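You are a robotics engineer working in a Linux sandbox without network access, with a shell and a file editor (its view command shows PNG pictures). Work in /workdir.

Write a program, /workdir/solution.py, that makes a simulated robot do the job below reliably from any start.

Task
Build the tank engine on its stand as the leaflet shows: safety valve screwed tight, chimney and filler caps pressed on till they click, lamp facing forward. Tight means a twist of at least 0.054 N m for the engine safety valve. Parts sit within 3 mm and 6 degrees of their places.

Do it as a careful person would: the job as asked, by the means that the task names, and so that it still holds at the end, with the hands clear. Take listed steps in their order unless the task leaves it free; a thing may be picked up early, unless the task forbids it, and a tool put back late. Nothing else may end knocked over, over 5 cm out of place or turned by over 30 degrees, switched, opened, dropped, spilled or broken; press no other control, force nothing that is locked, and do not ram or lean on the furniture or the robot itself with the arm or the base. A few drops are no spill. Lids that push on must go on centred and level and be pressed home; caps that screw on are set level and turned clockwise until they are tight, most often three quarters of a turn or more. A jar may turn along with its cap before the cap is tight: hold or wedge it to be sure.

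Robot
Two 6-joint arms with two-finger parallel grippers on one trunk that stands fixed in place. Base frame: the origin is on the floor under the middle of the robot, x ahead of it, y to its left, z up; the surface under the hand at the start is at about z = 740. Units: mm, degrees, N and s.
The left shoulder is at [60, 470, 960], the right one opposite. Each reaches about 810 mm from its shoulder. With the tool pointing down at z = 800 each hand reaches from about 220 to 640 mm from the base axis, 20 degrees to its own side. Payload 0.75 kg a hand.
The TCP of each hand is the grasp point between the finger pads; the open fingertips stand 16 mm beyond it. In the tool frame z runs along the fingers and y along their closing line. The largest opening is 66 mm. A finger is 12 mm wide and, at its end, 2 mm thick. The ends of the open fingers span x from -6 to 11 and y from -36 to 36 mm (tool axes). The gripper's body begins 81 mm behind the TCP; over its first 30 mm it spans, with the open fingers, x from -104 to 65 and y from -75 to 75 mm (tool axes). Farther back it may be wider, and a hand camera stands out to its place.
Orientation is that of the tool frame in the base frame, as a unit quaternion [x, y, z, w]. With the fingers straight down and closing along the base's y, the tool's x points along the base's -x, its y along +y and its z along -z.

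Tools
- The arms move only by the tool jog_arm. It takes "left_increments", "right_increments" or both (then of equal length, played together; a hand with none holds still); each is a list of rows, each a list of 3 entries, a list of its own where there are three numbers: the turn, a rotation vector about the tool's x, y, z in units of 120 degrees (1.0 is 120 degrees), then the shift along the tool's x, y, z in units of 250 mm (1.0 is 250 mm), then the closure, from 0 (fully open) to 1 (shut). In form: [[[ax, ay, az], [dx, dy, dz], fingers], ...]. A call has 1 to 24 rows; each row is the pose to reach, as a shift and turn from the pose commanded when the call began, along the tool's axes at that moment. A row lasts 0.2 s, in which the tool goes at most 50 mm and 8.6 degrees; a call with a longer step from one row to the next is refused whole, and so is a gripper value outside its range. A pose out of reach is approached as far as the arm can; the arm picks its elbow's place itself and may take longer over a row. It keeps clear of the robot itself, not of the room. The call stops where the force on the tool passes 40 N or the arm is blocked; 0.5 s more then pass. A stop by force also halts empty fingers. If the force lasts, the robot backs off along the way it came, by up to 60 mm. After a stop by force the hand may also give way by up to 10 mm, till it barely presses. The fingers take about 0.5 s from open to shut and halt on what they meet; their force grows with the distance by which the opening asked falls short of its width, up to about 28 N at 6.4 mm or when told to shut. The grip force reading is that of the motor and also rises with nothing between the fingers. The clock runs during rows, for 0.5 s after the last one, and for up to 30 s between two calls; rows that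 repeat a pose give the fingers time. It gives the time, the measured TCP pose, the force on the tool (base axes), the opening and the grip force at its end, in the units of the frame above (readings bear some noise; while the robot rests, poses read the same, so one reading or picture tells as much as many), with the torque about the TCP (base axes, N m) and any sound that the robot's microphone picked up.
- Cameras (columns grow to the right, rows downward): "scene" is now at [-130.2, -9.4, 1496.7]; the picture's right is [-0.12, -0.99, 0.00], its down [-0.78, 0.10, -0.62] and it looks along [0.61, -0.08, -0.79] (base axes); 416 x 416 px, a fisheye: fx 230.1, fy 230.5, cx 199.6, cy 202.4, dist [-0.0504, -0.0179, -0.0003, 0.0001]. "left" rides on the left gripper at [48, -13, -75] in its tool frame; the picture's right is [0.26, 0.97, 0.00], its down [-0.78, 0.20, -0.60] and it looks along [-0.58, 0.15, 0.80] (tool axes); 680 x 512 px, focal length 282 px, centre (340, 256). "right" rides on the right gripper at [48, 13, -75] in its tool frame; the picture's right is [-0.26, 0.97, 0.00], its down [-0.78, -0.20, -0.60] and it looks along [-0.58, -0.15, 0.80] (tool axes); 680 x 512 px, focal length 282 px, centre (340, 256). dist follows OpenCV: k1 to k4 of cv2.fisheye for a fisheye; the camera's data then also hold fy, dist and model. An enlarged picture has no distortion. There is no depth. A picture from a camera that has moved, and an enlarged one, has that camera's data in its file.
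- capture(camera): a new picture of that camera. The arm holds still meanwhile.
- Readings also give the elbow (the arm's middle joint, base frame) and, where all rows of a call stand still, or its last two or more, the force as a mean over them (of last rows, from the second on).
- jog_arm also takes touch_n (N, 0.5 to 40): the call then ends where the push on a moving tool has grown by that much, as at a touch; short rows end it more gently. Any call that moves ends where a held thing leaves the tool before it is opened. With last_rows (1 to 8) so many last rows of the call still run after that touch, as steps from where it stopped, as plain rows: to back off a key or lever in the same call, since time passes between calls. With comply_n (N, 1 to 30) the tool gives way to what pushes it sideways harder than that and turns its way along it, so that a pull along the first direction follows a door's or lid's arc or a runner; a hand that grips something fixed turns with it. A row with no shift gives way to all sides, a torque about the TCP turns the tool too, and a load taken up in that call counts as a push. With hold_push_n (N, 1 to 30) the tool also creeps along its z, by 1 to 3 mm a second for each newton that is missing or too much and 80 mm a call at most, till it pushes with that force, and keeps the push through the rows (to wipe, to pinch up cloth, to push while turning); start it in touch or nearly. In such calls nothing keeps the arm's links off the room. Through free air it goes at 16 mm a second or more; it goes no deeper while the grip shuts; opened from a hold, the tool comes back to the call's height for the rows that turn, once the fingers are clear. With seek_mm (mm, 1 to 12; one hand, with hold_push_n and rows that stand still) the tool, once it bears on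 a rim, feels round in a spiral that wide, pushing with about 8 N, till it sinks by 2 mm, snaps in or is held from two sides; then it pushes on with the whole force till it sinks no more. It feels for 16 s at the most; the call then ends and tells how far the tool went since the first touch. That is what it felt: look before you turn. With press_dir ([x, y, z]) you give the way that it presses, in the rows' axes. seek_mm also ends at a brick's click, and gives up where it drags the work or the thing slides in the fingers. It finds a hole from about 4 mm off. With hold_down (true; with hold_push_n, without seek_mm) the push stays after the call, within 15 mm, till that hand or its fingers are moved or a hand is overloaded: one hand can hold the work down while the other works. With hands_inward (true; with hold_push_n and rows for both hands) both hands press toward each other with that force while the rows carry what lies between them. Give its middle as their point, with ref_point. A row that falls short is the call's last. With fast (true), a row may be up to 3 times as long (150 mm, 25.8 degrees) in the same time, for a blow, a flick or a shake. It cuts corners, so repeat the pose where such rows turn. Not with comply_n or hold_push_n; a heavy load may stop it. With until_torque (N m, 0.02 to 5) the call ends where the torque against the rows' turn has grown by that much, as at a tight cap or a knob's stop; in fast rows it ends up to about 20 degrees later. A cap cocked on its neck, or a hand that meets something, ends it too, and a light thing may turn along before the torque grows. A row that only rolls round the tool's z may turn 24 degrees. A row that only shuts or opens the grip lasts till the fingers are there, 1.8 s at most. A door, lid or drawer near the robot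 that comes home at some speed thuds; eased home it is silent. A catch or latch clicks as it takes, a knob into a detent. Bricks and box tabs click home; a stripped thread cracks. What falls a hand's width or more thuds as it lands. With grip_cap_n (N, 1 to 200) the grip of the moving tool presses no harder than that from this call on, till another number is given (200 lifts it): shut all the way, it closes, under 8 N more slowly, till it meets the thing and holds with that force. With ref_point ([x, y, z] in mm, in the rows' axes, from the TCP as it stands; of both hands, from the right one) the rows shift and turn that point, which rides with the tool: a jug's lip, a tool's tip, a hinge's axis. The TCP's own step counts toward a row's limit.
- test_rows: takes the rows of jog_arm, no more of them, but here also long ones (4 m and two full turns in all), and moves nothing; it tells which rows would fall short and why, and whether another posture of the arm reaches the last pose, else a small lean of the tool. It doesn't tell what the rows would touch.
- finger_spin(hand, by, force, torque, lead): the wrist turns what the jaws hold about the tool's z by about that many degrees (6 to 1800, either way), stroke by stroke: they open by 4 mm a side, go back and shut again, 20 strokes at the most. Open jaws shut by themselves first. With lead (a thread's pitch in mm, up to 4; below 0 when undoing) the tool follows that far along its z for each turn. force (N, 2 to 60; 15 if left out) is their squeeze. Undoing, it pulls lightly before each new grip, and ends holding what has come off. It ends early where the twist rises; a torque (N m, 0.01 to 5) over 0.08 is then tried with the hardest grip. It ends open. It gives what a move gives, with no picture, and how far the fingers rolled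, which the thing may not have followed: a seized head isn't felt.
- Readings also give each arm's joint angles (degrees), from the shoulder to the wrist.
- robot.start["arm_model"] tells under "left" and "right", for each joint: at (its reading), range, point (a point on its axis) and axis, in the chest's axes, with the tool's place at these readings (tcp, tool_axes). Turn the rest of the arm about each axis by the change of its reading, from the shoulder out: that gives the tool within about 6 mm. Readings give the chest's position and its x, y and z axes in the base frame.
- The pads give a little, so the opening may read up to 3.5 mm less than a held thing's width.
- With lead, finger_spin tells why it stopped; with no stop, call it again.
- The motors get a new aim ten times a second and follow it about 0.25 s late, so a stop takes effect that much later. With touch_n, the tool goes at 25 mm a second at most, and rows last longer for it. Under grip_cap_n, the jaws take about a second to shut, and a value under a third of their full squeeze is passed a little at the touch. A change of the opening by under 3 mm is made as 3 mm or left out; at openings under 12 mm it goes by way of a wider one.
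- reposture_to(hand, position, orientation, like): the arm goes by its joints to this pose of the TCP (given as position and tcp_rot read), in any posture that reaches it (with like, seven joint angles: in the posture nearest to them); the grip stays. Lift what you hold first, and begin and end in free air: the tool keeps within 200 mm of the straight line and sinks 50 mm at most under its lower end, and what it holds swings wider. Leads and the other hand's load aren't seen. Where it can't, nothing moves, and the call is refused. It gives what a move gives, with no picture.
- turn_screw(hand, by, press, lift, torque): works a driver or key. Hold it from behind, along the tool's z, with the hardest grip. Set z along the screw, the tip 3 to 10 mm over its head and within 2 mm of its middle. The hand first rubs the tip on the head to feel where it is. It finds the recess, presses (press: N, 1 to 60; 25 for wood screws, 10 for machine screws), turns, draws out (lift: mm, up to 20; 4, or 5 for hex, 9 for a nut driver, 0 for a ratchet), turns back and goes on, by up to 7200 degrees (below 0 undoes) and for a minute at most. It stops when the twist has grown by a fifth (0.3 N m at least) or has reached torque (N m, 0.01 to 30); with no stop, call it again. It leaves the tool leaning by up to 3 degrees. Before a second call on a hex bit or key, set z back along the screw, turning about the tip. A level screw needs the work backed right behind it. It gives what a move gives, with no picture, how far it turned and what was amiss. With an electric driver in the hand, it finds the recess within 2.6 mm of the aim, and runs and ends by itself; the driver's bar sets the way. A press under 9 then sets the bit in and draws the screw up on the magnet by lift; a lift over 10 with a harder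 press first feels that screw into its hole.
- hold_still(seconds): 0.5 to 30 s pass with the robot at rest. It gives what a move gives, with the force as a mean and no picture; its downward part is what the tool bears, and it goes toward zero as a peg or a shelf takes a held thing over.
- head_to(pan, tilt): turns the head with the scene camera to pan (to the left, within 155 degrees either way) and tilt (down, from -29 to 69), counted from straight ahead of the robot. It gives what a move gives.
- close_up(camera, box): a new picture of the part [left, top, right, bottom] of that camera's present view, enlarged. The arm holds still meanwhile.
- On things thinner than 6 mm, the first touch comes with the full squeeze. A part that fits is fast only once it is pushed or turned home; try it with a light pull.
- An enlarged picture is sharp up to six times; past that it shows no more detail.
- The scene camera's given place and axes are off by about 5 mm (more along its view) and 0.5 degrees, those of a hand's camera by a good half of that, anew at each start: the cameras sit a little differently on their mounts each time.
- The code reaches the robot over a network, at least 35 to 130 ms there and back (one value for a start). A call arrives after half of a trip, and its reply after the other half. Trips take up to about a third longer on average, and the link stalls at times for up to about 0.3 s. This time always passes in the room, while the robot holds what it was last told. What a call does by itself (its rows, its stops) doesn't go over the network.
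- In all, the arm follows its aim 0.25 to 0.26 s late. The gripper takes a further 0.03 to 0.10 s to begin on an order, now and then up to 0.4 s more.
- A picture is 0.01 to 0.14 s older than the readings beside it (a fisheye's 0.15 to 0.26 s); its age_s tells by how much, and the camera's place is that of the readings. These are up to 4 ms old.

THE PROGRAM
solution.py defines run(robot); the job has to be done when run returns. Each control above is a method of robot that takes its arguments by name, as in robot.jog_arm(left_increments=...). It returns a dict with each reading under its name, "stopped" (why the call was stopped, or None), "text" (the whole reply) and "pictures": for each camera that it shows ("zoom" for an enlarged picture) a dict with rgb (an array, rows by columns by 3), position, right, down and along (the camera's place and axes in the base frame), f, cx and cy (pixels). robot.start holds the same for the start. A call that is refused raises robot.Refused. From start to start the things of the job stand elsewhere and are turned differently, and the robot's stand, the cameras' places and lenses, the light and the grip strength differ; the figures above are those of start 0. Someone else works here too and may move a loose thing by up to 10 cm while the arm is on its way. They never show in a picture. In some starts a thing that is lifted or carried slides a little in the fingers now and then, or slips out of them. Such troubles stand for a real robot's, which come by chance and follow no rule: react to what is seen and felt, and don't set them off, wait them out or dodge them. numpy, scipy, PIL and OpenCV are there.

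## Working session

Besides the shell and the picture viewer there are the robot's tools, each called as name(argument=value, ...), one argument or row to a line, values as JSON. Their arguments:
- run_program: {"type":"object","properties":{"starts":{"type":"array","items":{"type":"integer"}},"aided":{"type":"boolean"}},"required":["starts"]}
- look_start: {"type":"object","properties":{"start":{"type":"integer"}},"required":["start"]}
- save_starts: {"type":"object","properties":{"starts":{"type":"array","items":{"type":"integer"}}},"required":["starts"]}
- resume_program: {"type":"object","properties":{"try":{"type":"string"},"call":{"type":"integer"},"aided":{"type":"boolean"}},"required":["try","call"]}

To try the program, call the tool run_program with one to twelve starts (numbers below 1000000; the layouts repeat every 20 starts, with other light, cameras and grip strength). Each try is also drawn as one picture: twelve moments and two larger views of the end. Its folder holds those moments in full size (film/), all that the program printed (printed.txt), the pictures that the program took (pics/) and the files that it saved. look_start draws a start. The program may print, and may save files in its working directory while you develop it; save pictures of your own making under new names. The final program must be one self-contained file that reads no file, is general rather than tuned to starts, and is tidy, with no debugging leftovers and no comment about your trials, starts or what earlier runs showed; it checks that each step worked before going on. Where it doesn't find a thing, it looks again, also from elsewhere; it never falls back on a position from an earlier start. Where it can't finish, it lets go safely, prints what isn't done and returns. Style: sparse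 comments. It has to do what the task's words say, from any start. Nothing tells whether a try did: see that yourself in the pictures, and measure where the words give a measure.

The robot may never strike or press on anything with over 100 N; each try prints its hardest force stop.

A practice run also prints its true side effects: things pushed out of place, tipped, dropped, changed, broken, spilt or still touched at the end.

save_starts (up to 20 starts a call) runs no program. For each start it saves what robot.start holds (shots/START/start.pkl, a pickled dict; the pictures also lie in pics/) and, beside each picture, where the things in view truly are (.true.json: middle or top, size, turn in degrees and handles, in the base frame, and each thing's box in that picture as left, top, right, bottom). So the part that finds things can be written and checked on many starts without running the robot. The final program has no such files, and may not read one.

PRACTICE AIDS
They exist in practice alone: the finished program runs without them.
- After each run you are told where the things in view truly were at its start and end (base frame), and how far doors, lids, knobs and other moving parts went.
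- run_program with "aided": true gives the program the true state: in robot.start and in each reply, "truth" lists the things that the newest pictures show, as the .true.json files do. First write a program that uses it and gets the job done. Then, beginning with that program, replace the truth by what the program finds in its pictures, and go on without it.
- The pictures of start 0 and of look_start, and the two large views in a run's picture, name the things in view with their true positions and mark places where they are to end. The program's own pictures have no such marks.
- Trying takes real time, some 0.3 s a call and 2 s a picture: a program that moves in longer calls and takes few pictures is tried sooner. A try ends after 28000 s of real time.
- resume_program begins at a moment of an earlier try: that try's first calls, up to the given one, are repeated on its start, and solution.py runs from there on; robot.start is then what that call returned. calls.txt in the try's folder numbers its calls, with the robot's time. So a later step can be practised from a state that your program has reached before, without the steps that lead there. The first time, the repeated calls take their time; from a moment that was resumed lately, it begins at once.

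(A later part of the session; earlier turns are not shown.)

```bash
cd /workdir; awk '$1>=1120 && $1<=1235' runs/036_start63/trace.txt | grep -v "follow" | cut -c1-190 | head -70; echo; awk '$1>=895 && $1<=990' runs/036_start76/trace.txt | grep -v "follow" | cut -c1-190 | head -60
```

```text
1121 1946s     creep [-1.0, -0.6, -1.2] [-0.0, 0.2, 0.0] F 3
1122 1947s     grip 0.00 w 13.90 f 33.20 [-0.4, -0.5, -0.4]
1125 1948s   load cap True m 0.82 sh 1.00 [0.1, 0.1, -0.4, -0.0, -0.3, -0.2] w 13.90 truth-me [-0.3, 1.7, 0.1] t0 y-152.0
1125 1948s  plan cap left cost 9.00 final tilts 40 39 w 13.90 4.4s
1129 1960s   load cap True m 0.70 sh 1.00 [-0.5, 0.5, 0.5, -1.8, 1.7, -1.3] w 13.90 
1137 1974s    settle [[-0.5, 0.5, -1.2], [-0.5, 0.5, -1.2]] calls 8
1142 1979s     creep [-0.8, -2.2, 0.9] [-0.8, 0.2, 0.2] F 14
1143 1980s     grip 17.90 w 17.60 f 0.00 [-0.0, -0.2, -0.3]
1144 1982s  plan cap left cost 18.95 final tilts 44 44 w 15.00 7.2s
1144 1982s  plan cap right cost 19.72 stage [303.   0. 740.] tilts 20 20 w 15.00 8.2s
1149 2007s   exam cap True m 0.72 sh 1.00 [0.0, 1.8, -6.0, 0.2, -6.4, 0.2] up 1.00 riv [] 
1152 2013s   exam cap True m 0.75 sh 0.83 [-0.2, 0.5, 1.4, -0.0, 0.2, -0.2] up 1.00 riv [] truth-me [0.5, 1.1, -0.6] t0 y-58.0
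1154 2017s    settle [[-0.1, 0.2, 0.3]] calls 2
1155 2018s     creep [-0.2, -0.1, 0.4] [-0.1, 0.0, 0.2] F 4
1162 2028s    press False [-0.6, -0.5, -0.9] calls 7
1163 2030s >>> right filler cap: the right filler cap didn't click
1166 2033s   exam cap True m 0.69 sh 1.00 [-0.1, 0.5, -0.7, -0.4, -0.5, -0.0] up 1.00 riv [] 
1170 2040s    settle [[-0.4, -0.5, -4.3]] calls 4
1172 2042s     creep [0.5, 0.7, 0.5] [-0.0, -0.4, 0.2] F 3
1179 2053s    press False [-0.5, -0.0, -0.4] calls 7
1180 2055s    ! jog_arm ['heard: snap']
1180 2055s >>> right filler cap: the right filler cap didn't click
1183 2057s   exam cap True m 0.69 sh 1.00 [-0.1, 0.4, -0.3, -0.2, -0.5, -0.3] up 1.00 riv [] 
1191 2071s    settle [[-0.7, 0.2, -0.3]] calls 8
1196 2076s     creep [0.7, -1.5, 0.5] [-0.4, -0.4, 0.0] F 11
1202 2085s    press False [-1.1, 0.6, 0.0] calls 6
1203 2087s >>> right filler cap: the right filler cap didn't click
1206 2089s   exam cap True m 0.74 sh 0.89 [-0.3, -0.1, 0.7, 0.1, -0.3, -0.2] up 1.00 riv [] truth-me [-0.7, 1.5, -0.2] t0 y-56.0
1208 2092s    settle [[-0.2, -0.4, 1.2]] calls 2
1210 2094s     creep [-0.6, -0.5, 0.2] [-0.2, 0.1, 0.3] F 6
1216 2103s    press False [-0.1, -0.2, -0.2] calls 6
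1217 2106s >>> right filler cap: the right filler cap didn't click
1220 2108s   exam cap True m 0.72 sh 1.00 [-0.1, -0.3, -0.2, -0.2, -0.5, 0.4] up 1.00 riv [] 
1224 2115s    settle [[0.4, -0.3, -1.0]] calls 4
1226 2117s     creep [0.4, 0.5, -0.4] [-0.2, 0.1, 0.1] F 13
1231 2124s    ! jog_arm ['stopped in row 4 (left hand): the force on the tool passed its limit at 40 N (the readings are from after the stop); the commanded pose is now the measured one']
1231 2124s >>> right filler cap: the left arm stopped: stopped in row 4 (left hand): the force on the tool passed its limit at 40 N (the readings are from after the stop); the commanded pose

898 1562s    settle [[0.1, 0.4, -0.3]] calls 4
899 1563s     creep [-0.4, -0.6, -0.0] [-0.1, -0.2, -0.0] F 4
900 1564s     grip 0.00 w 14.10 f 24.50 [-0.1, 0.1, -0.6]
903 1566s   load cap True m 0.80 sh 1.00 [-0.3, -0.0, -0.2, -0.1, 0.0, 0.2] w 14.10 truth-me [-1.2, -3.7, 1.3] t0 y83.0
903 1566s  plan cap right cost 8.02 final tilts 31 24 w 14.10 4.7s
907 1580s   load cap True m 0.78 sh 1.00 [0.0, -0.0, 0.1, 0.0, -0.0, 0.0] w 14.10 truth-me [-2.2, -3.5, 1.5] t5 y-67.0
911 1586s    settle [[0.5, -0.2, 0.9], [0.5, -0.2, 0.9]] calls 4
913 1588s     creep [-0.2, -0.6, -0.3] [-0.2, 0.1, 0.4] F 20
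914 1590s     grip 18.10 w 18.10 f 0.20 [0.8, -0.4, 0.5]
918 1598s   exam cap True m 0.68 sh 1.00 [-1.0, 0.0, -2.4, 0.6, -0.8, -0.3] up 1.00 riv [] truth-me [-1.7, -3.4, -0.1] t0 y-67.0
923 1610s >>> right filler cap: something is in the hand's way
929 1625s   exam cap True m 0.71 sh 1.00 [-0.9, -0.3, -0.6, -0.3, -0.8, 0.1] up 1.00 riv [] truth-me [-1.8, -3.3, 0.6] t0 y-67.0
932 1630s    ! jog_arm ['heard: snap']
933 1632s    settle [[0.1, 0.2, 0.8]] calls 4
936 1635s     creep [0.2, -1.2, 0.7] [-0.7, -0.3, -0.1] F 8
942 1643s    ! jog_arm ['stopped in row 4 (left hand): the force on the tool passed its limit at 40 N (the readings are from after the stop); the commanded pose is now the measured one']
942 1643s >>> right filler cap: the left arm stopped: stopped in row 4 (left hand): the force on the tool passed its limit at 40 N (the readings are from after the stop); the commanded pose 
948 1658s    look right [0.0, -0.8, -0.0, 0.1, 0.1, -0.1]
949 1658s   exam cap True m 0.80 sh 0.63 [-1.3, 0.5, 0.5, 0.4, 0.2, -0.4] up 1.00 riv [] truth-me [-2.0, -3.6, 0.0] t0 y-67.0
955 1668s    settle [[0.2, 0.1, 1.0]] calls 6
960 1673s     creep [-0.5, 0.6, 1.3] [0.3, -0.2, 0.1] F 2
968 1684s    ! jog_arm ['stopped in row 4 (right hand): the force on the tool passed its limit at 40 N (the readings are from after the stop); the commanded pose is now the measured one']
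968 1684s >>> right filler cap: the right arm stopped: stopped in row 4 (right hand): the force on the tool passed its limit at 40 N (the readings are from after the stop); the commanded pos
974 1695s   exam cap True m 0.77 sh 1.00 [-0.2, 0.1, 0.6, 0.1, 0.1, -0.4] up 1.00 riv [] truth-me [-1.9, -3.6, -0.6] t0 y-67.0
976 1699s    settle [[-0.2, 0.5, 2.2]] calls 2
977 1700s     creep [-0.3, -0.9, 0.9] [-0.0, -0.0, 0.0] F 20
986 1714s    press False [-0.2, -0.2, 5.0] calls 9
987 1717s >>> right filler cap: the right filler cap didn't click
```

```bash
cd /workdir; grep -E "^[0-9]+ [0-9]+s +press|heard" runs/036_start*/trace.txt | sed 's/runs.036_start//; s/.trace.txt//' | grep -v "^\(63\|76\).*press False" | cut -c1-130 | head -120; cat /tmp/txt.py
```

```text
60:1360 2384s    ! jog_arm ['heard: snap']
60:1361 2386s    press True [-1.6, -0.1, -1.0] calls 3
60:1405 2471s    ! jog_arm ['heard: snap']
60:1406 2473s    press True [-0.2, -0.6, -0.9] calls 2
60:1433 2511s    ! jog_arm ['heard: snap']
60:1434 2513s    press True [-1.3, -0.6, -2.0] calls 4
61:861 1433s    ! jog_arm ['heard: snap']
61:862 1435s    press True [0.4, -0.3, -1.0] calls 2
61:889 1493s    ! jog_arm ['heard: snap']
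61:890 1495s    ! jog_arm ['heard: pop']
61:890 1495s    press True [0.1, -0.4, -4.8] calls 3
61:922 1539s    ! jog_arm ['heard: snap']
61:923 1541s    press True [0.0, -0.8, -2.8] calls 4
63:1180 2055s    ! jog_arm ['heard: snap']
63:1427 2427s    ! jog_arm ['heard: snap']
63:1428 2429s    press True [-1.1, -0.1, -0.8] calls 2
63:1458 2473s    ! jog_arm ['heard: snap']
63:1459 2475s    press True [-0.5, -0.7, -4.2] calls 3
65:1045 1792s    ! jog_arm ['heard: snap']
65:1046 1794s    press True [-0.7, 0.4, -3.4] calls 2
65:1076 1863s    ! jog_arm ['heard: snap']
65:1077 1865s    press True [-0.1, 0.2, -4.1] calls 3
65:1109 1912s    ! jog_arm ['heard: snap']
65:1110 1914s    press True [-0.8, -1.3, -2.7] calls 3
66:1009 1805s    ! jog_arm ['heard: snap']
66:1010 1807s    press True [-0.1, 0.2, -1.4] calls 2
66:1054 1899s    ! jog_arm ['heard: snap']
66:1055 1901s    press True [0.3, 0.3, -1.4] calls 3
66:1091 1954s    ! jog_arm ['heard: snap']
66:1092 1956s    press True [-0.2, -0.2, -1.2] calls 3
69:862 1428s    ! jog_arm ['heard: snap']
69:863 1430s    press True [0.4, 0.1, -0.6] calls 2
69:896 1494s    ! jog_arm ['heard: snap']
69:897 1496s    press True [0.2, -0.3, -2.3] calls 3
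69:938 1561s    ! jog_arm ['heard: snap']
69:939 1563s    press True [-1.2, -0.8, -3.8] calls 4
73:957 1813s    ! jog_arm ['heard: snap']
73:993 1861s    press False [-1.0, 0.6, -0.1] calls 7
73:1034 1955s    ! jog_arm ['heard: snap']
73:1035 1957s    press True [0.4, -0.4, -1.7] calls 2
73:1060 1989s    ! jog_arm ['heard: snap']
73:1061 1991s    press True [-0.7, -0.2, -3.9] calls 4
74:1032 1729s    ! jog_arm ['heard: snap']
74:1033 1731s    press True [-0.0, -0.3, -1.5] calls 3
74:1078 1822s    ! jog_arm ['heard: snap']
74:1079 1824s    press True [1.0, 0.3, -1.6] calls 3
74:1115 1872s    ! jog_arm ['heard: snap']
74:1116 1874s    press True [0.4, -1.0, -2.8] calls 4
76:932 1630s    ! jog_arm ['heard: snap']
76:1229 2133s    ! jog_arm ['heard: snap']
76:1230 2135s    ! jog_arm ['heard: pop']
76:1230 2135s    press True [-1.5, -1.1, -4.2] calls 6
76:1301 2240s    ! jog_arm ['heard: snap']
76:1302 2242s    press True [-0.7, -0.2, -2.3] calls 3
77:900 1525s    ! jog_arm ['heard: snap']
77:902 1528s    press True [-0.1, -0.1, 0.3] calls 1
77:943 1611s    ! jog_arm ['heard: snap']
77:944 1613s    press True [0.0, -0.2, -1.3] calls 2
77:974 1658s    ! jog_arm ['heard: snap']
77:975 1660s    press True [-1.3, -1.5, -4.8] calls 4
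78:848 1457s    ! jog_arm ['heard: snap']
78:849 1459s    press True [0.3, 0.1, -1.2] calls 3
78:876 1534s    ! jog_arm ['heard: snap']
78:877 1536s    press True [-0.0, 0.4, -3.7] calls 3
78:908 1577s    ! jog_arm ['heard: snap']
78:909 1579s    press True [-0.6, -0.9, -1.2] calls 3
import sys,pickle,re,numpy as np
run,st,a,b=sys.argv[1],sys.argv[2],int(sys.argv[3]),int(sys.argv[4]); hand=sys.argv[5]
L=pickle.load(open(f'/workdir/runs/{run}_start{st}/log.pkl','rb'))
for n,t in L[0]:
    if a<=n<=b:
        g=lambda k:re.search(hand+'_'+k+r': (.*)',t)
        print(n,*[g(k).group(1) for k in('position','force','ft_torque','joint angles','width') if g(k)],[l for l in t.split('\n') if l.startswith(('heard','stop'))])
```

```bash
cd /workdir; grep -l "heard.*pop" runs/*/trace.txt runs/*/printed.txt 2>/dev/null; grep -h -o "heard: [a-z, ]*" runs/*/trace.txt | sort | uniq -c; python3 /tmp/txt.py 036 61 880 893 left | cut -c1-230;  python3 /tmp/txt.py 036 61 880 893 right | cut -c1-230; awk '$1>=876 && $1<=900' runs/036_start61/trace.txt | grep -v follow | cut -c1-200; awk '$1>=1215 && $1<=1240' runs/036_start76/trace.txt | grep -v follow | cut -c1-200; ls runs/036_start61; ls runs/036_start61/film
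```

```text
runs/036_start61/trace.txt
runs/036_start76/trace.txt
      2 heard: pop
    116 heard: snap
      1 heard: thud
880 [337.5, 540.7, 1033.2] [0.0, -0.2, -0.1] [-0.02, 0.02, 0.04] [-14.2, -13.9, 0.0, 110.1, -0.1, 83.2, -14.1] 60.7 ['stops so far: 1']
881 [337.5, 540.7, 1033.2] [-0.8, -0.2, 0.5] [-0.02, 0.0, 0.01] [-14.2, -13.9, 0.0, 110.1, -0.1, 83.2, -14.1] 60.7 ['stops so far: 1']
882 [337.5, 540.7, 1033.2] [0.3, -0.1, -0.4] [0.01, 0.03, -0.01] [-14.2, -13.9, 0.0, 110.1, -0.1, 83.2, -14.1] 60.7 ['stops so far: 1']
883 [337.5, 540.7, 1033.2] [-0.4, -0.2, -0.1] [0.0, -0.01, -0.03] [-14.2, -13.9, 0.0, 110.1, -0.1, 83.2, -14.1] 60.7 ['stops so far: 1']
884 [337.5, 540.7, 1033.2] [0.5, -0.2, 0.0] [0.01, 0.0, 0.01] [-14.2, -13.9, 0.0, 110.1, -0.1, 83.2, -14.1] 60.7 ['stops so far: 1']
885 [337.5, 540.7, 1033.2] [-0.2, -0.6, 0.3] [0.02, -0.01, 0.03] [-14.2, -13.9, 0.0, 110.1, -0.1, 83.2, -14.1] 60.7 ['stops so far: 1']
886 [337.5, 540.7, 1033.2] [-0.4, 0.2, -0.3] [-0.01, -0.03, 0.02] [-14.2, -13.9, 0.0, 110.1, -0.1, 83.2, -14.1] 60.7 ['stops so far: 1']
887 [337.5, 540.7, 1033.2] [-0.8, 0.3, -0.6] [0.03, 0.0, -0.01] [-14.2, -13.9, 0.0, 110.1, -0.1, 83.2, -14.1] 60.7 ['stops so far: 1']
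888 [337.5, 540.7, 1033.2] [-0.1, 0.1, 1.0] [0.0, 0.01, -0.03] [-14.2, -13.9, 0.0, 110.1, -0.1, 83.2, -14.1] 60.7 ['stops so far: 1']
889 [337.5, 540.7, 1033.2] [-0.4, -0.7, -0.3] [-0.01, 0.04, 0.01] [-14.2, -13.9, 0.0, 110.1, -0.1, 83.2, -14.1] 60.7 ['heard: snap', 'stops so far: 1']
890 [337.5, 540.7, 1033.2] [0.4, 0.1, 1.6] [-0.02, 0.02, -0.01] [-14.2, -13.9, 0.0, 110.1, -0.1, 83.2, -14.1] 60.7 ['heard: pop', 'stops so far: 1']
891 [337.5, 540.7, 1033.2] [-1.1, 0.7, -0.5] [-0.03, 0.01, 0.01] [-14.2, -13.9, 0.0, 110.1, -0.1, 83.2, -14.1] 60.7 ['stops so far: 1']
892 [337.5, 540.7, 1033.2] [0.5, 0.4, -0.9] [0.05, -0.01, 0.0] [-14.2, -13.9, 0.0, 110.1, -0.1, 83.2, -14.1] 60.7 ['stops so far: 1']
880 [488.5, -42.4, 883.9] [-9.9, -9.4, -1.8] [0.09, -0.17, -0.03] [45.8, 47.0, 0.0, 51.3, -3.0, 67.6, -154.1] 14.2 ['stops so far: 1']
881 [487.4, -41.5, 868.9] [-1.7, -2.9, 1.4] [-0.07, 0.09, -0.02] [46.0, 47.9, 0.0, 52.5, -2.9, 65.8, -154.2] 14.2 ['stops so far: 1']
882 [489.0, -42.9, 883.9] [-0.1, 0.4, -4.6] [0.12, -0.18, 0.0] [45.8, 47.1, 0.0, 51.2, -2.9, 67.8, -154.1] 14.2 ['stops so far: 1']
883 [486.6, -41.8, 869.6] [-1.2, -2.7, 1.6] [-0.01, 0.11, 0.01] [46.1, 47.4, 0.0, 53.4, -3.2, 65.1, -153.5] 14.2 ['stops so far: 1']
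884 [489.0, -42.2, 881.5] [0.2, -0.5, -3.7] [0.14, -0.2, -0.01] [45.9, 47.3, 0.0, 51.3, -3.3, 67.5, -154.4] 14.2 ['stops so far: 1']
885 [487.9, -40.3, 870.3] [2.1, 1.1, 3.0] [-0.1, 0.2, 0.01] [46.1, 47.9, 0.0, 52.2, -3.2, 65.9, -154.1] 14.2 ['stops so far: 1']
886 [487.1, -40.9, 864.1] [2.1, 0.9, 2.3] [-0.09, 0.14, -0.02] [46.1, 48.0, 0.0, 53.2, -3.2, 64.8, -154.1] 14.2 ['stops so far: 1']
887 [487.5, -40.7, 861.7] [1.9, 1.9, 2.8] [-0.15, 0.13, 0.02] [46.1, 48.2, 0.0, 53.4, -3.3, 64.4, -154.1] 14.2 ['stops so far: 1']
888 [487.0, -41.2, 858.3] [0.7, 1.7, 12.0] [0.12, -0.19, 0.03] [46.2, 48.3, 0.0, 53.9, -3.7, 63.8, -153.6] 14.2 ['stops so far: 1']
889 [485.3, -41.3, 855.4] [1.0, 4.4, 15.7] [-0.13, -0.08, 0.03] [46.3, 48.3, 0.0, 54.4, -3.7, 63.6, -153.7] 14.2 ['heard: snap', 'stops so far: 1']
890 [487.5, -41.0, 856.8] [6.9, 7.5, 7.6] [-0.15, 0.14, -0.04] [46.2, 48.5, 0.0, 53.8, -3.8, 63.8, -153.7] 14.2 ['heard: pop', 'stops so far: 1']
891 [487.5, -41.1, 856.8] [0.8, 0.8, 2.1] [0.09, -0.09, 0.04] [46.2, 48.5, 0.0, 53.8, -3.8, 63.8, -153.7] 18.2 ['stops so far: 1']
892 [477.3, -46.2, 895.6] [9.8, 9.3, -0.5] [0.05, 0.01, 0.02] [46.7, 43.9, 0.0, 54.7, -4.0, 67.7, -153.5] 18.1 ['stops so far: 1']
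876 1463s   load cap True m 0.62 sh 1.00 [0.4, -0.1, -0.8, -0.3, -0.1, 0.2] w 14.20 truth-me [-1.6, -6.5, 0.7] t0 y-101.0
876 1463s  plan cap right cost 0.48 final tilts 15 15 w 14.20 9.5s
879 1478s   load cap True m 0.42 sh 1.00 [-0.0, 0.1, -0.3, -0.1, -0.0, 0.1] w 14.20 
885 1488s    settle [[-0.3, -0.7, -1.0], [-0.3, -0.7, -1.0]] calls 6
887 1490s     creep [-0.0, 0.4, 0.4] [-0.0, -0.1, 0.4] F 4
889 1493s    ! jog_arm ['heard: snap']
890 1495s    ! jog_arm ['heard: pop']
890 1495s    press True [0.1, -0.4, -4.8] calls 3
891 1496s     grip 18.20 w 18.20 f 0.30 [0.0, -0.1, 0.0]
897 1501s SEATED left filler cap m 0.83 [-0.9, -0.0, 1.4] [-0.3, -0.3, 0.1] hd -157 views 2  cpu 247 wall 2696
897 1501s FITTED left filler cap
897 1501s  plan chimney right cost 4.27 final tilts 19 70 w 15.50 0.5s
1216 2115s   load cap True m 0.34 sh 1.00 [0.1, 0.0, -0.2, -0.1, -0.1, 0.1] w 14.10 truth-me [-2.5, -3.4, -0.1] t0 y145.0
1222 2124s    settle [[-0.5, -0.3, -0.2], [-0.5, -0.3, -0.2]] calls 6
1224 2126s     creep [-0.1, -0.8, -0.7] [0.1, -0.2, 0.2] F 2
1229 2133s    ! jog_arm ['heard: snap']
1230 2135s    ! jog_arm ['heard: pop']
1230 2135s    press True [-1.5, -1.1, -4.2] calls 6
1231 2136s     grip 20.10 w 20.10 f 0.10 [1.0, -0.1, -1.0]
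1238 2150s    look left [1.5, 0.7, 0.8, -0.2, 0.0, -0.1]
1239 2150s SEATED left filler cap m 0.79 [-0.2, 0.4, 1.2] [-1.1, 0.0, 0.3] hd -164 views 2 truth-me [-2.7, -3.8, -0.8] t0 y143.0 cpu 257 wall 3508
1239 2150s FITTED left filler cap
1239 2150s  plan chimney right cost 9.69 stage [ 397. -321.  760.] tilts 10 7 w 15.50 3.1s
calls.txt
film
film.png
log.pkl
o
pics
printed.txt
s
solution.py
trace.txt
watchdog.txt
00_0s.png
01_40s.png
02_97s.png
03_139s.png
04_199s.png
05_349s.png
06_543s.png
07_748s.png
08_928s.png
09_1088s.png
10_1345s.png
11_1551s.png
```

```bash
cd /workdir; python3 /tmp/txt.py 036 63 1168 1182 left | cut -c1-230; echo; python3 /tmp/txt.py 036 76 918 943 left | cut -c1-230; echo;  python3 /tmp/txt.py 036 76 1222 1234 left | cut -c1-230;python3 /tmp/txt.py 036 76 1222 1234 right | cut -c1-230; grep -h "SEATED.*cap" runs/03[46]_start*/trace.txt | cut -c1-150
```

```text
1168 [572.6, 23.5, 868.9] [4.0, -2.8, 1.5] [0.07, 0.1, -0.13] [32.9, 57.2, 0.0, 43.4, 37.1, 53.3, 5.9] 0.0 []
1169 [571.7, 20.7, 891.6] [-1.2, 1.1, -4.3] [-0.11, -0.14, 0.1] [33.1, 55.9, 0.0, 42.0, 36.3, 55.2, 7.6] 0.0 []
1170 [573.3, 24.7, 878.6] [1.8, -1.5, 2.8] [0.15, 0.13, -0.15] [32.8, 56.1, 0.0, 44.1, 37.2, 53.2, 5.7] 0.0 []
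1171 [573.6, 24.4, 872.6] [2.8, -2.2, 4.0] [0.13, 0.16, -0.15] [32.8, 56.5, 0.0, 44.5, 37.5, 52.6, 5.1] 0.0 []
1172 [573.4, 24.8, 867.8] [-0.1, 0.4, 2.6] [0.16, 0.14, -0.12] [32.8, 56.6, 0.0, 45.2, 37.9, 51.8, 4.6] 0.0 []
1173 [572.7, 24.4, 866.4] [4.2, -0.2, 15.1] [-0.08, -0.03, 0.09] [32.7, 56.5, 0.0, 45.9, 38.9, 51.2, 4.4] 0.0 []
1174 [572.6, 24.9, 866.2] [11.6, -4.7, 18.7] [-0.08, 0.24, -0.11] [32.7, 56.4, 0.0, 46.1, 39.0, 51.2, 4.3] 0.0 []
1175 [572.0, 25.1, 866.4] [8.0, -2.5, 20.9] [-0.29, 0.01, 0.08] [32.6, 56.3, 0.0, 46.4, 39.5, 51.2, 4.2] 0.0 []
1176 [571.4, 25.4, 866.5] [-2.5, 3.4, 23.9] [-0.23, -0.2, 0.2] [32.6, 56.3, 0.0, 46.4, 39.5, 51.4, 4.4] 0.0 []
1177 [571.1, 25.6, 866.5] [2.2, -0.2, 28.3] [-0.25, 0.06, 0.06] [32.6, 56.2, 0.0, 46.4, 39.4, 51.6, 4.6] 0.0 []
1178 [571.7, 25.6, 866.2] [5.8, -1.7, 33.7] [-0.39, -0.15, 0.25] [32.6, 56.2, 0.0, 46.6, 39.6, 51.2, 4.5] 0.0 []
1179 [573.0, 24.9, 867.3] [-0.4, -0.3, 5.4] [0.04, 0.12, -0.12] [32.6, 56.6, 0.0, 45.6, 38.9, 51.6, 4.2] 0.0 []
1180 [574.2, 25.6, 910.9] [0.4, -0.3, -3.8] [-0.17, -0.12, 0.1] [32.6, 54.6, 0.0, 40.6, 35.3, 57.3, 9.3] 0.0 ['heard: snap']
1181 [571.6, 23.5, 911.0] [1.8, -1.2, -2.4] [0.12, 0.2, -0.04] [38.4, 52.6, 0.0, 40.6, 11.1, 55.4, 30.0] 0.0 []

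919 [337.8, 539.0, 1029.8] [0.0, -0.5, -0.3] [0.0, 0.06, -0.01] [-13.8, -13.6, 0.0, 110.5, -0.2, 82.9, -13.7] 57.6 []
920 [337.8, 539.0, 1029.8] [0.5, 0.3, 0.1] [-0.02, 0.01, -0.02] [-13.8, -13.6, 0.0, 110.5, -0.2, 82.9, -13.7] 57.6 []
921 [337.8, 539.0, 1029.8] [0.2, -0.1, 0.1] [0.03, -0.03, 0.02] [-13.8, -13.6, 0.0, 110.5, -0.2, 82.9, -13.7] 57.6 []
922 [337.8, 539.0, 1029.8] [0.1, 0.0, 0.2] [0.03, -0.01, 0.02] [-13.8, -13.6, 0.0, 110.5, -0.2, 82.9, -13.7] 57.6 []
923 [337.8, 539.0, 1029.8] [0.9, 0.5, -0.1] [-0.01, -0.02, -0.05] [-13.8, -13.6, 0.0, 110.5, -0.2, 82.9, -13.7] 57.6 []
924 [337.8, 539.0, 1029.8] [0.4, -0.1, -0.1] [0.02, 0.03, -0.02] [-13.8, -13.6, 0.0, 110.5, -0.2, 82.9, -13.7] 57.6 []
925 [337.8, 539.0, 1029.8] [0.1, -0.3, 0.8] [0.06, 0.02, 0.0] [-13.8, -13.6, 0.0, 110.5, -0.2, 82.9, -13.7] 57.6 []
926 [609.7, 108.4, 951.7] [-11.0, 5.1, -1.7] [0.13, 0.08, -0.08] [27.1, 47.9, 0.0, 42.6, 23.7, 62.2, -1.4] 0.0 []
927 [570.4, -27.6, 907.3] [-12.6, 9.5, -0.5] [-0.15, -0.14, 0.1] [37.6, 62.7, 0.0, 26.6, 30.1, 55.9, 1.3] 0.0 []
930 [573.2, -25.5, 883.5] [4.0, -3.6, 2.1] [0.14, 0.18, -0.09] [37.3, 64.3, 0.0, 27.8, 31.0, 54.0, 0.0] 0.0 []
931 [571.1, -28.2, 873.1] [-2.2, 1.3, 2.4] [0.16, 0.13, -0.1] [37.6, 64.5, 0.0, 29.4, 31.5, 52.2, -1.1] 0.0 []
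932 [571.7, -26.3, 896.9] [13.8, -10.8, -1.5] [0.13, 0.14, -0.08] [37.5, 61.8, 0.0, 30.4, 31.4, 52.6, -1.2] 0.0 ['heard: snap']
933 [567.8, -28.6, 877.1] [-0.6, 0.7, 1.7] [0.16, 0.14, -0.1] [37.8, 62.3, 0.0, 33.2, 32.4, 50.2, -2.9] 0.0 []
934 [567.8, -28.8, 873.3] [2.0, -1.8, 3.0] [0.16, 0.1, -0.15] [37.8, 62.4, 0.0, 33.9, 32.9, 49.4, -3.5] 0.0 []
935 [568.0, -29.0, 871.9] [1.6, -0.4, 3.7] [0.16, 0.13, -0.11] [37.9, 62.5, 0.0, 33.9, 33.0, 49.2, -3.7] 0.0 []
936 [568.1, -29.4, 871.5] [4.7, -2.8, 6.2] [0.14, 0.15, -0.13] [37.8, 62.5, 0.0, 34.1, 33.3, 48.9, -3.9] 0.0 []
937 [567.7, -29.4, 871.4] [-5.0, 6.2, 12.4] [-0.25, -0.12, 0.13] [37.8, 62.4, 0.0, 34.4, 33.5, 48.8, -3.9] 0.0 []
938 [567.6, -29.3, 871.2] [11.3, -5.6, 19.2] [-0.14, 0.22, -0.14] [37.8, 62.3, 0.0, 34.5, 33.7, 48.7, -3.8] 0.0 []
939 [567.3, -28.9, 871.1] [-2.8, 4.0, 20.2] [-0.4, -0.15, 0.24] [37.8, 62.1, 0.0, 35.1, 33.9, 48.4, -3.6] 0.0 []
940 [567.4, -28.6, 870.7] [0.8, 2.1, 24.3] [-0.46, -0.09, 0.21] [37.8, 62.1, 0.0, 35.1, 34.0, 48.5, -3.7] 0.0 []
941 [567.5, -28.5, 870.5] [18.3, -10.1, 30.9] [-0.07, 0.17, -0.08] [37.7, 62.1, 0.0, 35.1, 34.2, 48.5, -3.6] 0.0 []
942 [565.8, -30.8, 873.6] [-3.0, 1.3, 1.2] [0.06, 0.15, -0.06] [37.8, 61.8, 0.0, 35.4, 34.8, 48.3, -3.9] 0.0 ['stops so far: 1, the hardest at 40 N', 'stopped in row 4 (left hand): the force on the tool passed its limit at 40 N (t
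943 [562.8, -27.0, 892.2] [-0.9, -0.5, -4.5] [-0.14, -0.14, 0.09] [37.8, 60.7, 0.0, 33.3, 32.3, 52.7, -0.1] 0.0 ['stops so far: 1, the hardest at 40 N']

1222 [338.0, 540.4, 1031.5] [1.9, 0.3, -0.2] [-0.03, -0.02, 0.0] [-14.2, -13.4, 0.0, 110.0, 0.0, 83.3, -14.2] 0.0 ['stops so far: 8, the hardest at 40 N']
1223 [338.0, 540.4, 1031.5] [0.3, 0.6, -0.4] [0.02, 0.02, 0.0] [-14.2, -13.4, 0.0, 110.0, 0.0, 83.3, -14.2] 0.0 ['stops so far: 8, the hardest at 40 N']
1224 [338.0, 540.4, 1031.5] [2.0, 0.4, -1.2] [-0.01, 0.0, 0.02] [-14.2, -13.5, 0.0, 110.0, 0.0, 83.3, -14.2] 0.0 ['stops so far: 8, the hardest at 40 N']
1225 [338.0, 540.4, 1031.6] [1.5, -0.2, 0.6] [0.01, -0.02, 0.04] [-14.2, -13.5, 0.0, 110.0, 0.0, 83.3, -14.2] 0.0 ['stops so far: 8, the hardest at 40 N']
1226 [337.9, 540.4, 1031.6] [1.1, 0.8, -0.2] [0.01, -0.05, 0.03] [-14.2, -13.5, 0.0, 110.0, 0.0, 83.3, -14.2] 0.0 ['stops so far: 8, the hardest at 40 N']
1227 [337.9, 540.4, 1031.7] [1.1, -0.3, -1.1] [0.02, 0.03, -0.01] [-14.2, -13.5, 0.0, 110.0, 0.0, 83.3, -14.2] 0.0 ['stops so far: 8, the hardest at 40 N']
1228 [337.9, 540.4, 1031.7] [1.0, -0.3, 0.1] [-0.04, -0.03, 0.02] [-14.2, -13.5, 0.0, 110.0, 0.0, 83.3, -14.2] 0.0 ['stops so far: 8, the hardest at 40 N']
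1229 [337.9, 540.4, 1031.8] [1.9, 0.7, 0.6] [-0.02, 0.02, 0.06] [-14.2, -13.5, 0.0, 110.0, 0.0, 83.3, -14.2] 0.0 ['heard: snap', 'stops so far: 8, the hardest at 40 N']
1230 [337.9, 540.4, 1031.8] [1.3, 1.3, 0.3] [0.01, -0.01, 0.04] [-14.2, -13.5, 0.0, 110.0, 0.0, 83.3, -14.2] 0.0 ['heard: pop', 'stops so far: 8, the hardest at 40 N']
1231 [337.9, 540.4, 1031.9] [1.0, 0.2, 0.4] [-0.01, 0.01, 0.0] [-14.2, -13.5, 0.0, 110.0, 0.0, 83.3, -14.2] 0.0 ['stops so far: 8, the hardest at 40 N']
1232 [337.9, 540.4, 1031.9] [1.2, -0.2, -0.7] [-0.02, 0.02, 0.02] [-14.2, -13.5, 0.0, 110.0, 0.0, 83.3, -14.2] 0.0 ['stops so far: 8, the hardest at 40 N']
1222 [484.7, -37.8, 871.1] [-0.3, 0.8, 1.7] [-0.13, 0.16, -0.01] [47.3, 47.7, 0.0, 52.7, -6.2, 65.6, -144.2] 14.1 ['stops so far: 8, the hardest at 40 N']
1223 [484.5, -38.4, 865.2] [1.7, 1.4, 2.6] [-0.14, 0.16, -0.02] [47.3, 47.9, 0.0, 53.5, -6.2, 64.6, -144.1] 14.1 ['stops so far: 8, the hardest at 40 N']
1224 [484.1, -38.8, 862.2] [-0.6, -1.2, 1.7] [-0.07, 0.09, -0.01] [47.3, 47.9, 0.0, 54.0, -6.3, 64.2, -144.0] 14.1 ['stops so far: 8, the hardest at 40 N']
1225 [484.0, -39.0, 860.9] [-0.4, 0.6, 12.0] [-0.01, -0.02, 0.06] [47.3, 48.0, 0.0, 54.0, -6.3, 64.1, -143.7] 14.1 ['stops so far: 8, the hardest at 40 N']
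1226 [483.7, -39.1, 859.5] [-1.5, 0.8, 13.0] [-0.04, -0.08, 0.05] [47.4, 48.1, 0.0, 54.2, -6.5, 64.0, -143.7] 14.2 ['stops so far: 8, the hardest at 40 N']
1227 [482.0, -39.0, 855.7] [0.0, 4.0, 17.2] [0.04, -0.16, 0.02] [47.5, 48.5, 0.0, 54.1, -6.4, 64.2, -143.8] 14.1 ['stops so far: 8, the hardest at 40 N']
1228 [481.4, -39.0, 855.1] [3.2, 7.2, 24.3] [0.0, -0.1, 0.05] [47.6, 48.5, 0.0, 54.2, -6.4, 64.1, -143.8] 14.1 ['stops so far: 8, the hardest at 40 N']
1229 [481.1, -38.9, 854.6] [2.5, 8.2, 27.9] [-0.23, -0.07, 0.06] [47.6, 48.5, 0.0, 54.3, -6.6, 64.1, -143.7] 14.1 ['heard: snap', 'stops so far: 8, the hardest at 40 N']
1230 [482.7, -39.6, 858.0] [-8.9, -8.0, -0.6] [0.11, -0.14, 0.01] [47.4, 48.4, 0.0, 53.8, -6.3, 64.5, -143.7] 14.1 ['heard: pop', 'stops so far: 8, the hardest at 40 N']
1231 [483.7, -39.7, 857.0] [1.6, 2.7, 0.9] [-0.11, 0.11, -0.03] [47.3, 48.4, 0.0, 54.0, -6.3, 64.1, -143.7] 20.1 ['stops so far: 8, the hardest at 40 N']
1232 [473.2, -44.0, 893.3] [4.8, 4.6, -2.4] [0.18, -0.1, 0.06] [47.8, 44.2, 0.0, 54.8, -6.3, 68.1, -143.6] 20.1 ['stops so far: 8, the hardest at 40 N']
996 1686s SEATED right filler cap m 0.70 [-0.2, -0.6, -0.7] [-0.1, 0.3, -0.2] hd 15 views 1 truth-me [-2.8, -4.8, 1.9] t0 y33.0 cpu 170 wall 2909
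1030 1757s SEATED left filler cap m 0.74 [0.3, -0.6, 0.4] [-0.4, -1.1, -0.3] hd -165 views 2  cpu 188 wall 3040
937 1572s SEATED right filler cap m 0.70 [0.0, 0.3, 0.4] [-0.1, 0.3, -0.3] hd -68 views 1  cpu 125 wall 2763
985 1669s SEATED left filler cap m 0.80 [0.1, -0.0, 0.1] [0.1, 0.0, 0.2] hd -150 views 1  cpu 142 wall 2913
869 1461s SEATED right filler cap m 0.73 [0.2, 0.2, 0.4] [-0.2, 0.1, 0.3] hd 15 views 1 truth-me [-2.3, 0.9, 0.4] t0 y74.0 cpu 179 wall 2613
925 1601s SEATED left filler cap m 0.74 [-0.2, 0.1, -0.4] [0.2, 0.1, -0.4] hd -157 views 1  cpu 237 wall 2866
780 1310s SEATED right filler cap m 0.71 [-0.4, 0.4, 0.4] [-0.2, -0.1, -0.3] hd -0 views 1 truth-me [-3.4, -5.8, -0.8] t0 y-162.0 cpu 155 wall 2274
820 1387s SEATED left filler cap m 0.74 [-0.5, -0.5, 0.4] [0.2, -0.2, 0.4] hd 171 views 1 truth-me [-4.5, -5.8, -0.4] t0 y109.0 cpu 179 wall 2405
928 1773s SEATED right filler cap m 0.71 [-0.1, 0.3, 0.5] [-0.1, -0.1, 0.4] hd 105 views 1 truth-me [-0.2, 6.0, -0.0] t0 y-148.0 cpu 117 wall 3262
959 1839s SEATED left filler cap m 0.75 [-0.4, -0.0, 0.2] [-0.2, -0.1, -0.3] hd -142 views 1 truth-me [-0.5, 6.5, -0.6] t0 y117.0 cpu 134 wall 3395
907 1518s SEATED right filler cap m 0.73 [0.3, -0.1, 0.2] [-0.0, 0.3, -0.1] hd 106 views 1  cpu 142 wall 2690
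952 1615s SEATED left filler cap m 0.78 [-0.4, -0.3, 0.2] [-0.3, -0.1, 0.1] hd -165 views 1  cpu 173 wall 2851
813 1399s SEATED right filler cap m 0.72 [-0.7, 0.3, 0.5] [-0.1, 0.2, -0.4] hd 105 views 1 truth-me [-4.0, -2.0, 0.3] t0 y-62.0 cpu 113 wall 2592
857 1486s SEATED left filler cap m 0.78 [-0.1, -0.4, 0.1] [-0.1, -0.2, 0.3] hd -143 views 1 truth-me [-4.5, -1.8, 0.9] t0 y-41.0 cpu 131 wall 2729
1035 1850s SEATED right filler cap m 0.71 [0.1, 0.4, 0.6] [-0.4, 0.1, -0.1] hd 0 views 1  cpu 251 wall 3180
1075 1938s SEATED left filler cap m 0.76 [0.3, -0.4, 0.3] [0.1, 0.2, 0.3] hd -149 views 1  cpu 278 wall 3347
900 1544s SEATED right filler cap m 0.72 [0.5, 0.4, 0.7] [-0.1, 0.2, 0.1] hd 17 views 1 truth-me [-2.0, -1.4, -0.7] t0 y102.0 cpu 197 wall 2707
937 1617s SEATED left filler cap m 0.78 [0.1, 0.4, 1.0] [2.0, -0.1, 0.3] hd 143 views 1  cpu 221 wall 2830
981 1498s NOT SEATED right filler cap m 0.73 [0.7, -0.2, 1.4] [-0.2, 0.3, -0.4] hd 14 views 2 truth-me [107.0, 180.6, -100.2] t0 y-40.0 cpu 155 wall 2
1005 1534s NOT SEATED right filler cap m 0.68 [-0.8, 1.3, 1.6] [-0.3, -0.2, -0.2] hd 16 views 3 truth-me [6.6, -1.9, -0.2] t0 y-86.0 cpu 157 wall 2621
1041 1593s SEATED right filler cap m 0.69 [0.4, 0.1, -0.0] [-0.3, 0.2, -0.3] hd 17 views 1 truth-me [5.9, -2.8, 0.6] t0 y-87.0 cpu 160 wall 2724
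1074 1658s SEATED left filler cap m 0.70 [0.5, 0.4, 1.2] [0.5, -1.0, 0.0] hd 157 views 2 truth-me [5.3, -2.2, -0.1] t0 y-47.0 cpu 178 wall 2833
1028 1698s SEATED right filler cap m 0.69 [0.3, 0.3, 0.4] [-0.3, -0.0, 0.3] hd 23 views 1  cpu 208 wall 3084
1065 1771s SEATED left filler cap m 0.81 [0.5, -0.6, 0.4] [0.0, 0.0, -0.4] hd 179 views 1  cpu 226 wall 3214
1364 2388s SEATED right filler cap m 0.75 [-0.3, 0.3, -0.3] [0.1, -0.4, -0.1] hd 16 views 1  cpu 245 wall 3822
1409 2475s SEATED left filler cap m 0.73 [-0.3, 0.2, 0.3] [0.4, -0.4, 0.4] hd -180 views 1  cpu 270 wall 3936
865 1437s SEATED right filler cap m 0.69 [-0.4, 0.0, 0.9] [-0.5, -0.2, 0.4] hd 23 views 1  cpu 224 wall 2562
897 1501s SEATED left filler cap m 0.83 [-0.9, -0.0, 1.4] [-0.3, -0.3, 0.1] hd -157 views 2  cpu 247 wall 2696
1431 2431s SEATED left filler cap m 0.80 [0.2, 0.0, -0.2] [-0.0, 0.1, 0.5] hd -157 views 1 truth-me [-1.2, 2.1, -0.0] t0 y93.0 cpu 266 wall 3659
1050 1798s SEATED right filler cap m 0.70 [0.2, 0.2, -0.2] [-0.3, 0.5, -0.4] hd 0 views 1 truth-me [-45.2, 223.6, -89.0] t0 y76.0 cpu 297 wall 3153
1081 1869s SEATED left filler cap m 0.73 [0.1, -0.1, -0.2] [0.2, 0.5, -0.2] hd -173 views 1  cpu 329 wall 3263
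1013 1809s SEATED right filler cap m 0.72 [0.2, 0.7, 0.9] [-0.6, -0.0, 0.5] hd 8 views 1  cpu 292 wall 3170
1058 1904s SEATED left filler cap m 0.78 [-0.2, -0.2, -0.1] [0.0, -0.2, 0.4] hd -150 views 1 truth-me [-6.5, 1.0, 1.0] t0 y33.0 cpu 320 wall 3293
866 1432s SEATED right filler cap m 0.73 [0.2, 0.0, -0.9] [-0.1, 0.1, -0.2] hd 23 views 1 truth-me [-0.1, -0.3, 0.3] t0 y79.0 cpu 162 wall 2502
906 1512s SEATED left filler cap m 0.80 [-0.4, -0.3, -0.4] [-0.4, 0.2, 0.3] hd -157 views 2 truth-me [0.0, 0.5, -0.3] t0 y32.0 cpu 181 wall 2635
996 1863s SEATED right filler cap m 0.75 [-0.0, 0.5, 2.0] [-0.1, 0.0, 0.2] hd -0 views 1 truth-me [7.4, -1.3, -0.3] t0 y147.0 cpu 322 wall 3178
1038 1959s SEATED left filler cap m 0.75 [0.1, 0.8, 0.6] [2.9, 0.8, 0.0] hd -150 views 1  cpu 352 wall 3290
1036 1733s SEATED right filler cap m 0.72 [0.5, 0.6, -0.4] [0.3, 0.3, -0.5] hd 16 views 1  cpu 239 wall 2836
1082 1826s SEATED left filler cap m 0.73 [0.3, -0.4, 0.2] [0.3, 0.6, -0.4] hd 173 views 1 truth-me [-2.0, -5.4, 1.3] t0 y97.0 cpu 266 wall 2963
1239 2150s SEATED left filler cap m 0.79 [-0.2, 0.4, 1.2] [-1.1, 0.0, 0.3] hd -164 views 2 truth-me [-2.7, -3.8, -0.8] t0 y143.0 cpu 257 wall 3508
905 1532s SEATED right filler cap m 0.73 [-0.4, 0.5, 2.0] [-0.1, -0.6, -0.0] hd 15 views 1 truth-me [-7.8, 2.2, 0.6] t0 y149.0 cpu 230 wall 2657
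947 1615s SEATED left filler cap m 0.79 [-0.2, 0.1, -0.6] [0.0, 0.1, -0.4] hd -157 views 1 truth-me [61.8, 2.0, 2.6] t0 y149.0 cpu 251 wall 2776
852 1461s SEATED right filler cap m 0.75 [0.3, -0.2, 1.0] [-0.4, 0.4, 0.5] hd 16 views 1 truth-me [-5.3, -3.2, -0.9] t0 y-101.0 cpu 202 wall 2503
881 1539s SEATED left filler cap m 0.76 [-0.2, 0.1, 0.2] [0.7, 0.2, -0.1] hd -172 views 1 truth-me [-5.2, -2.7, 0.1] t0 y-80.0 cpu 244 wall 2667
```

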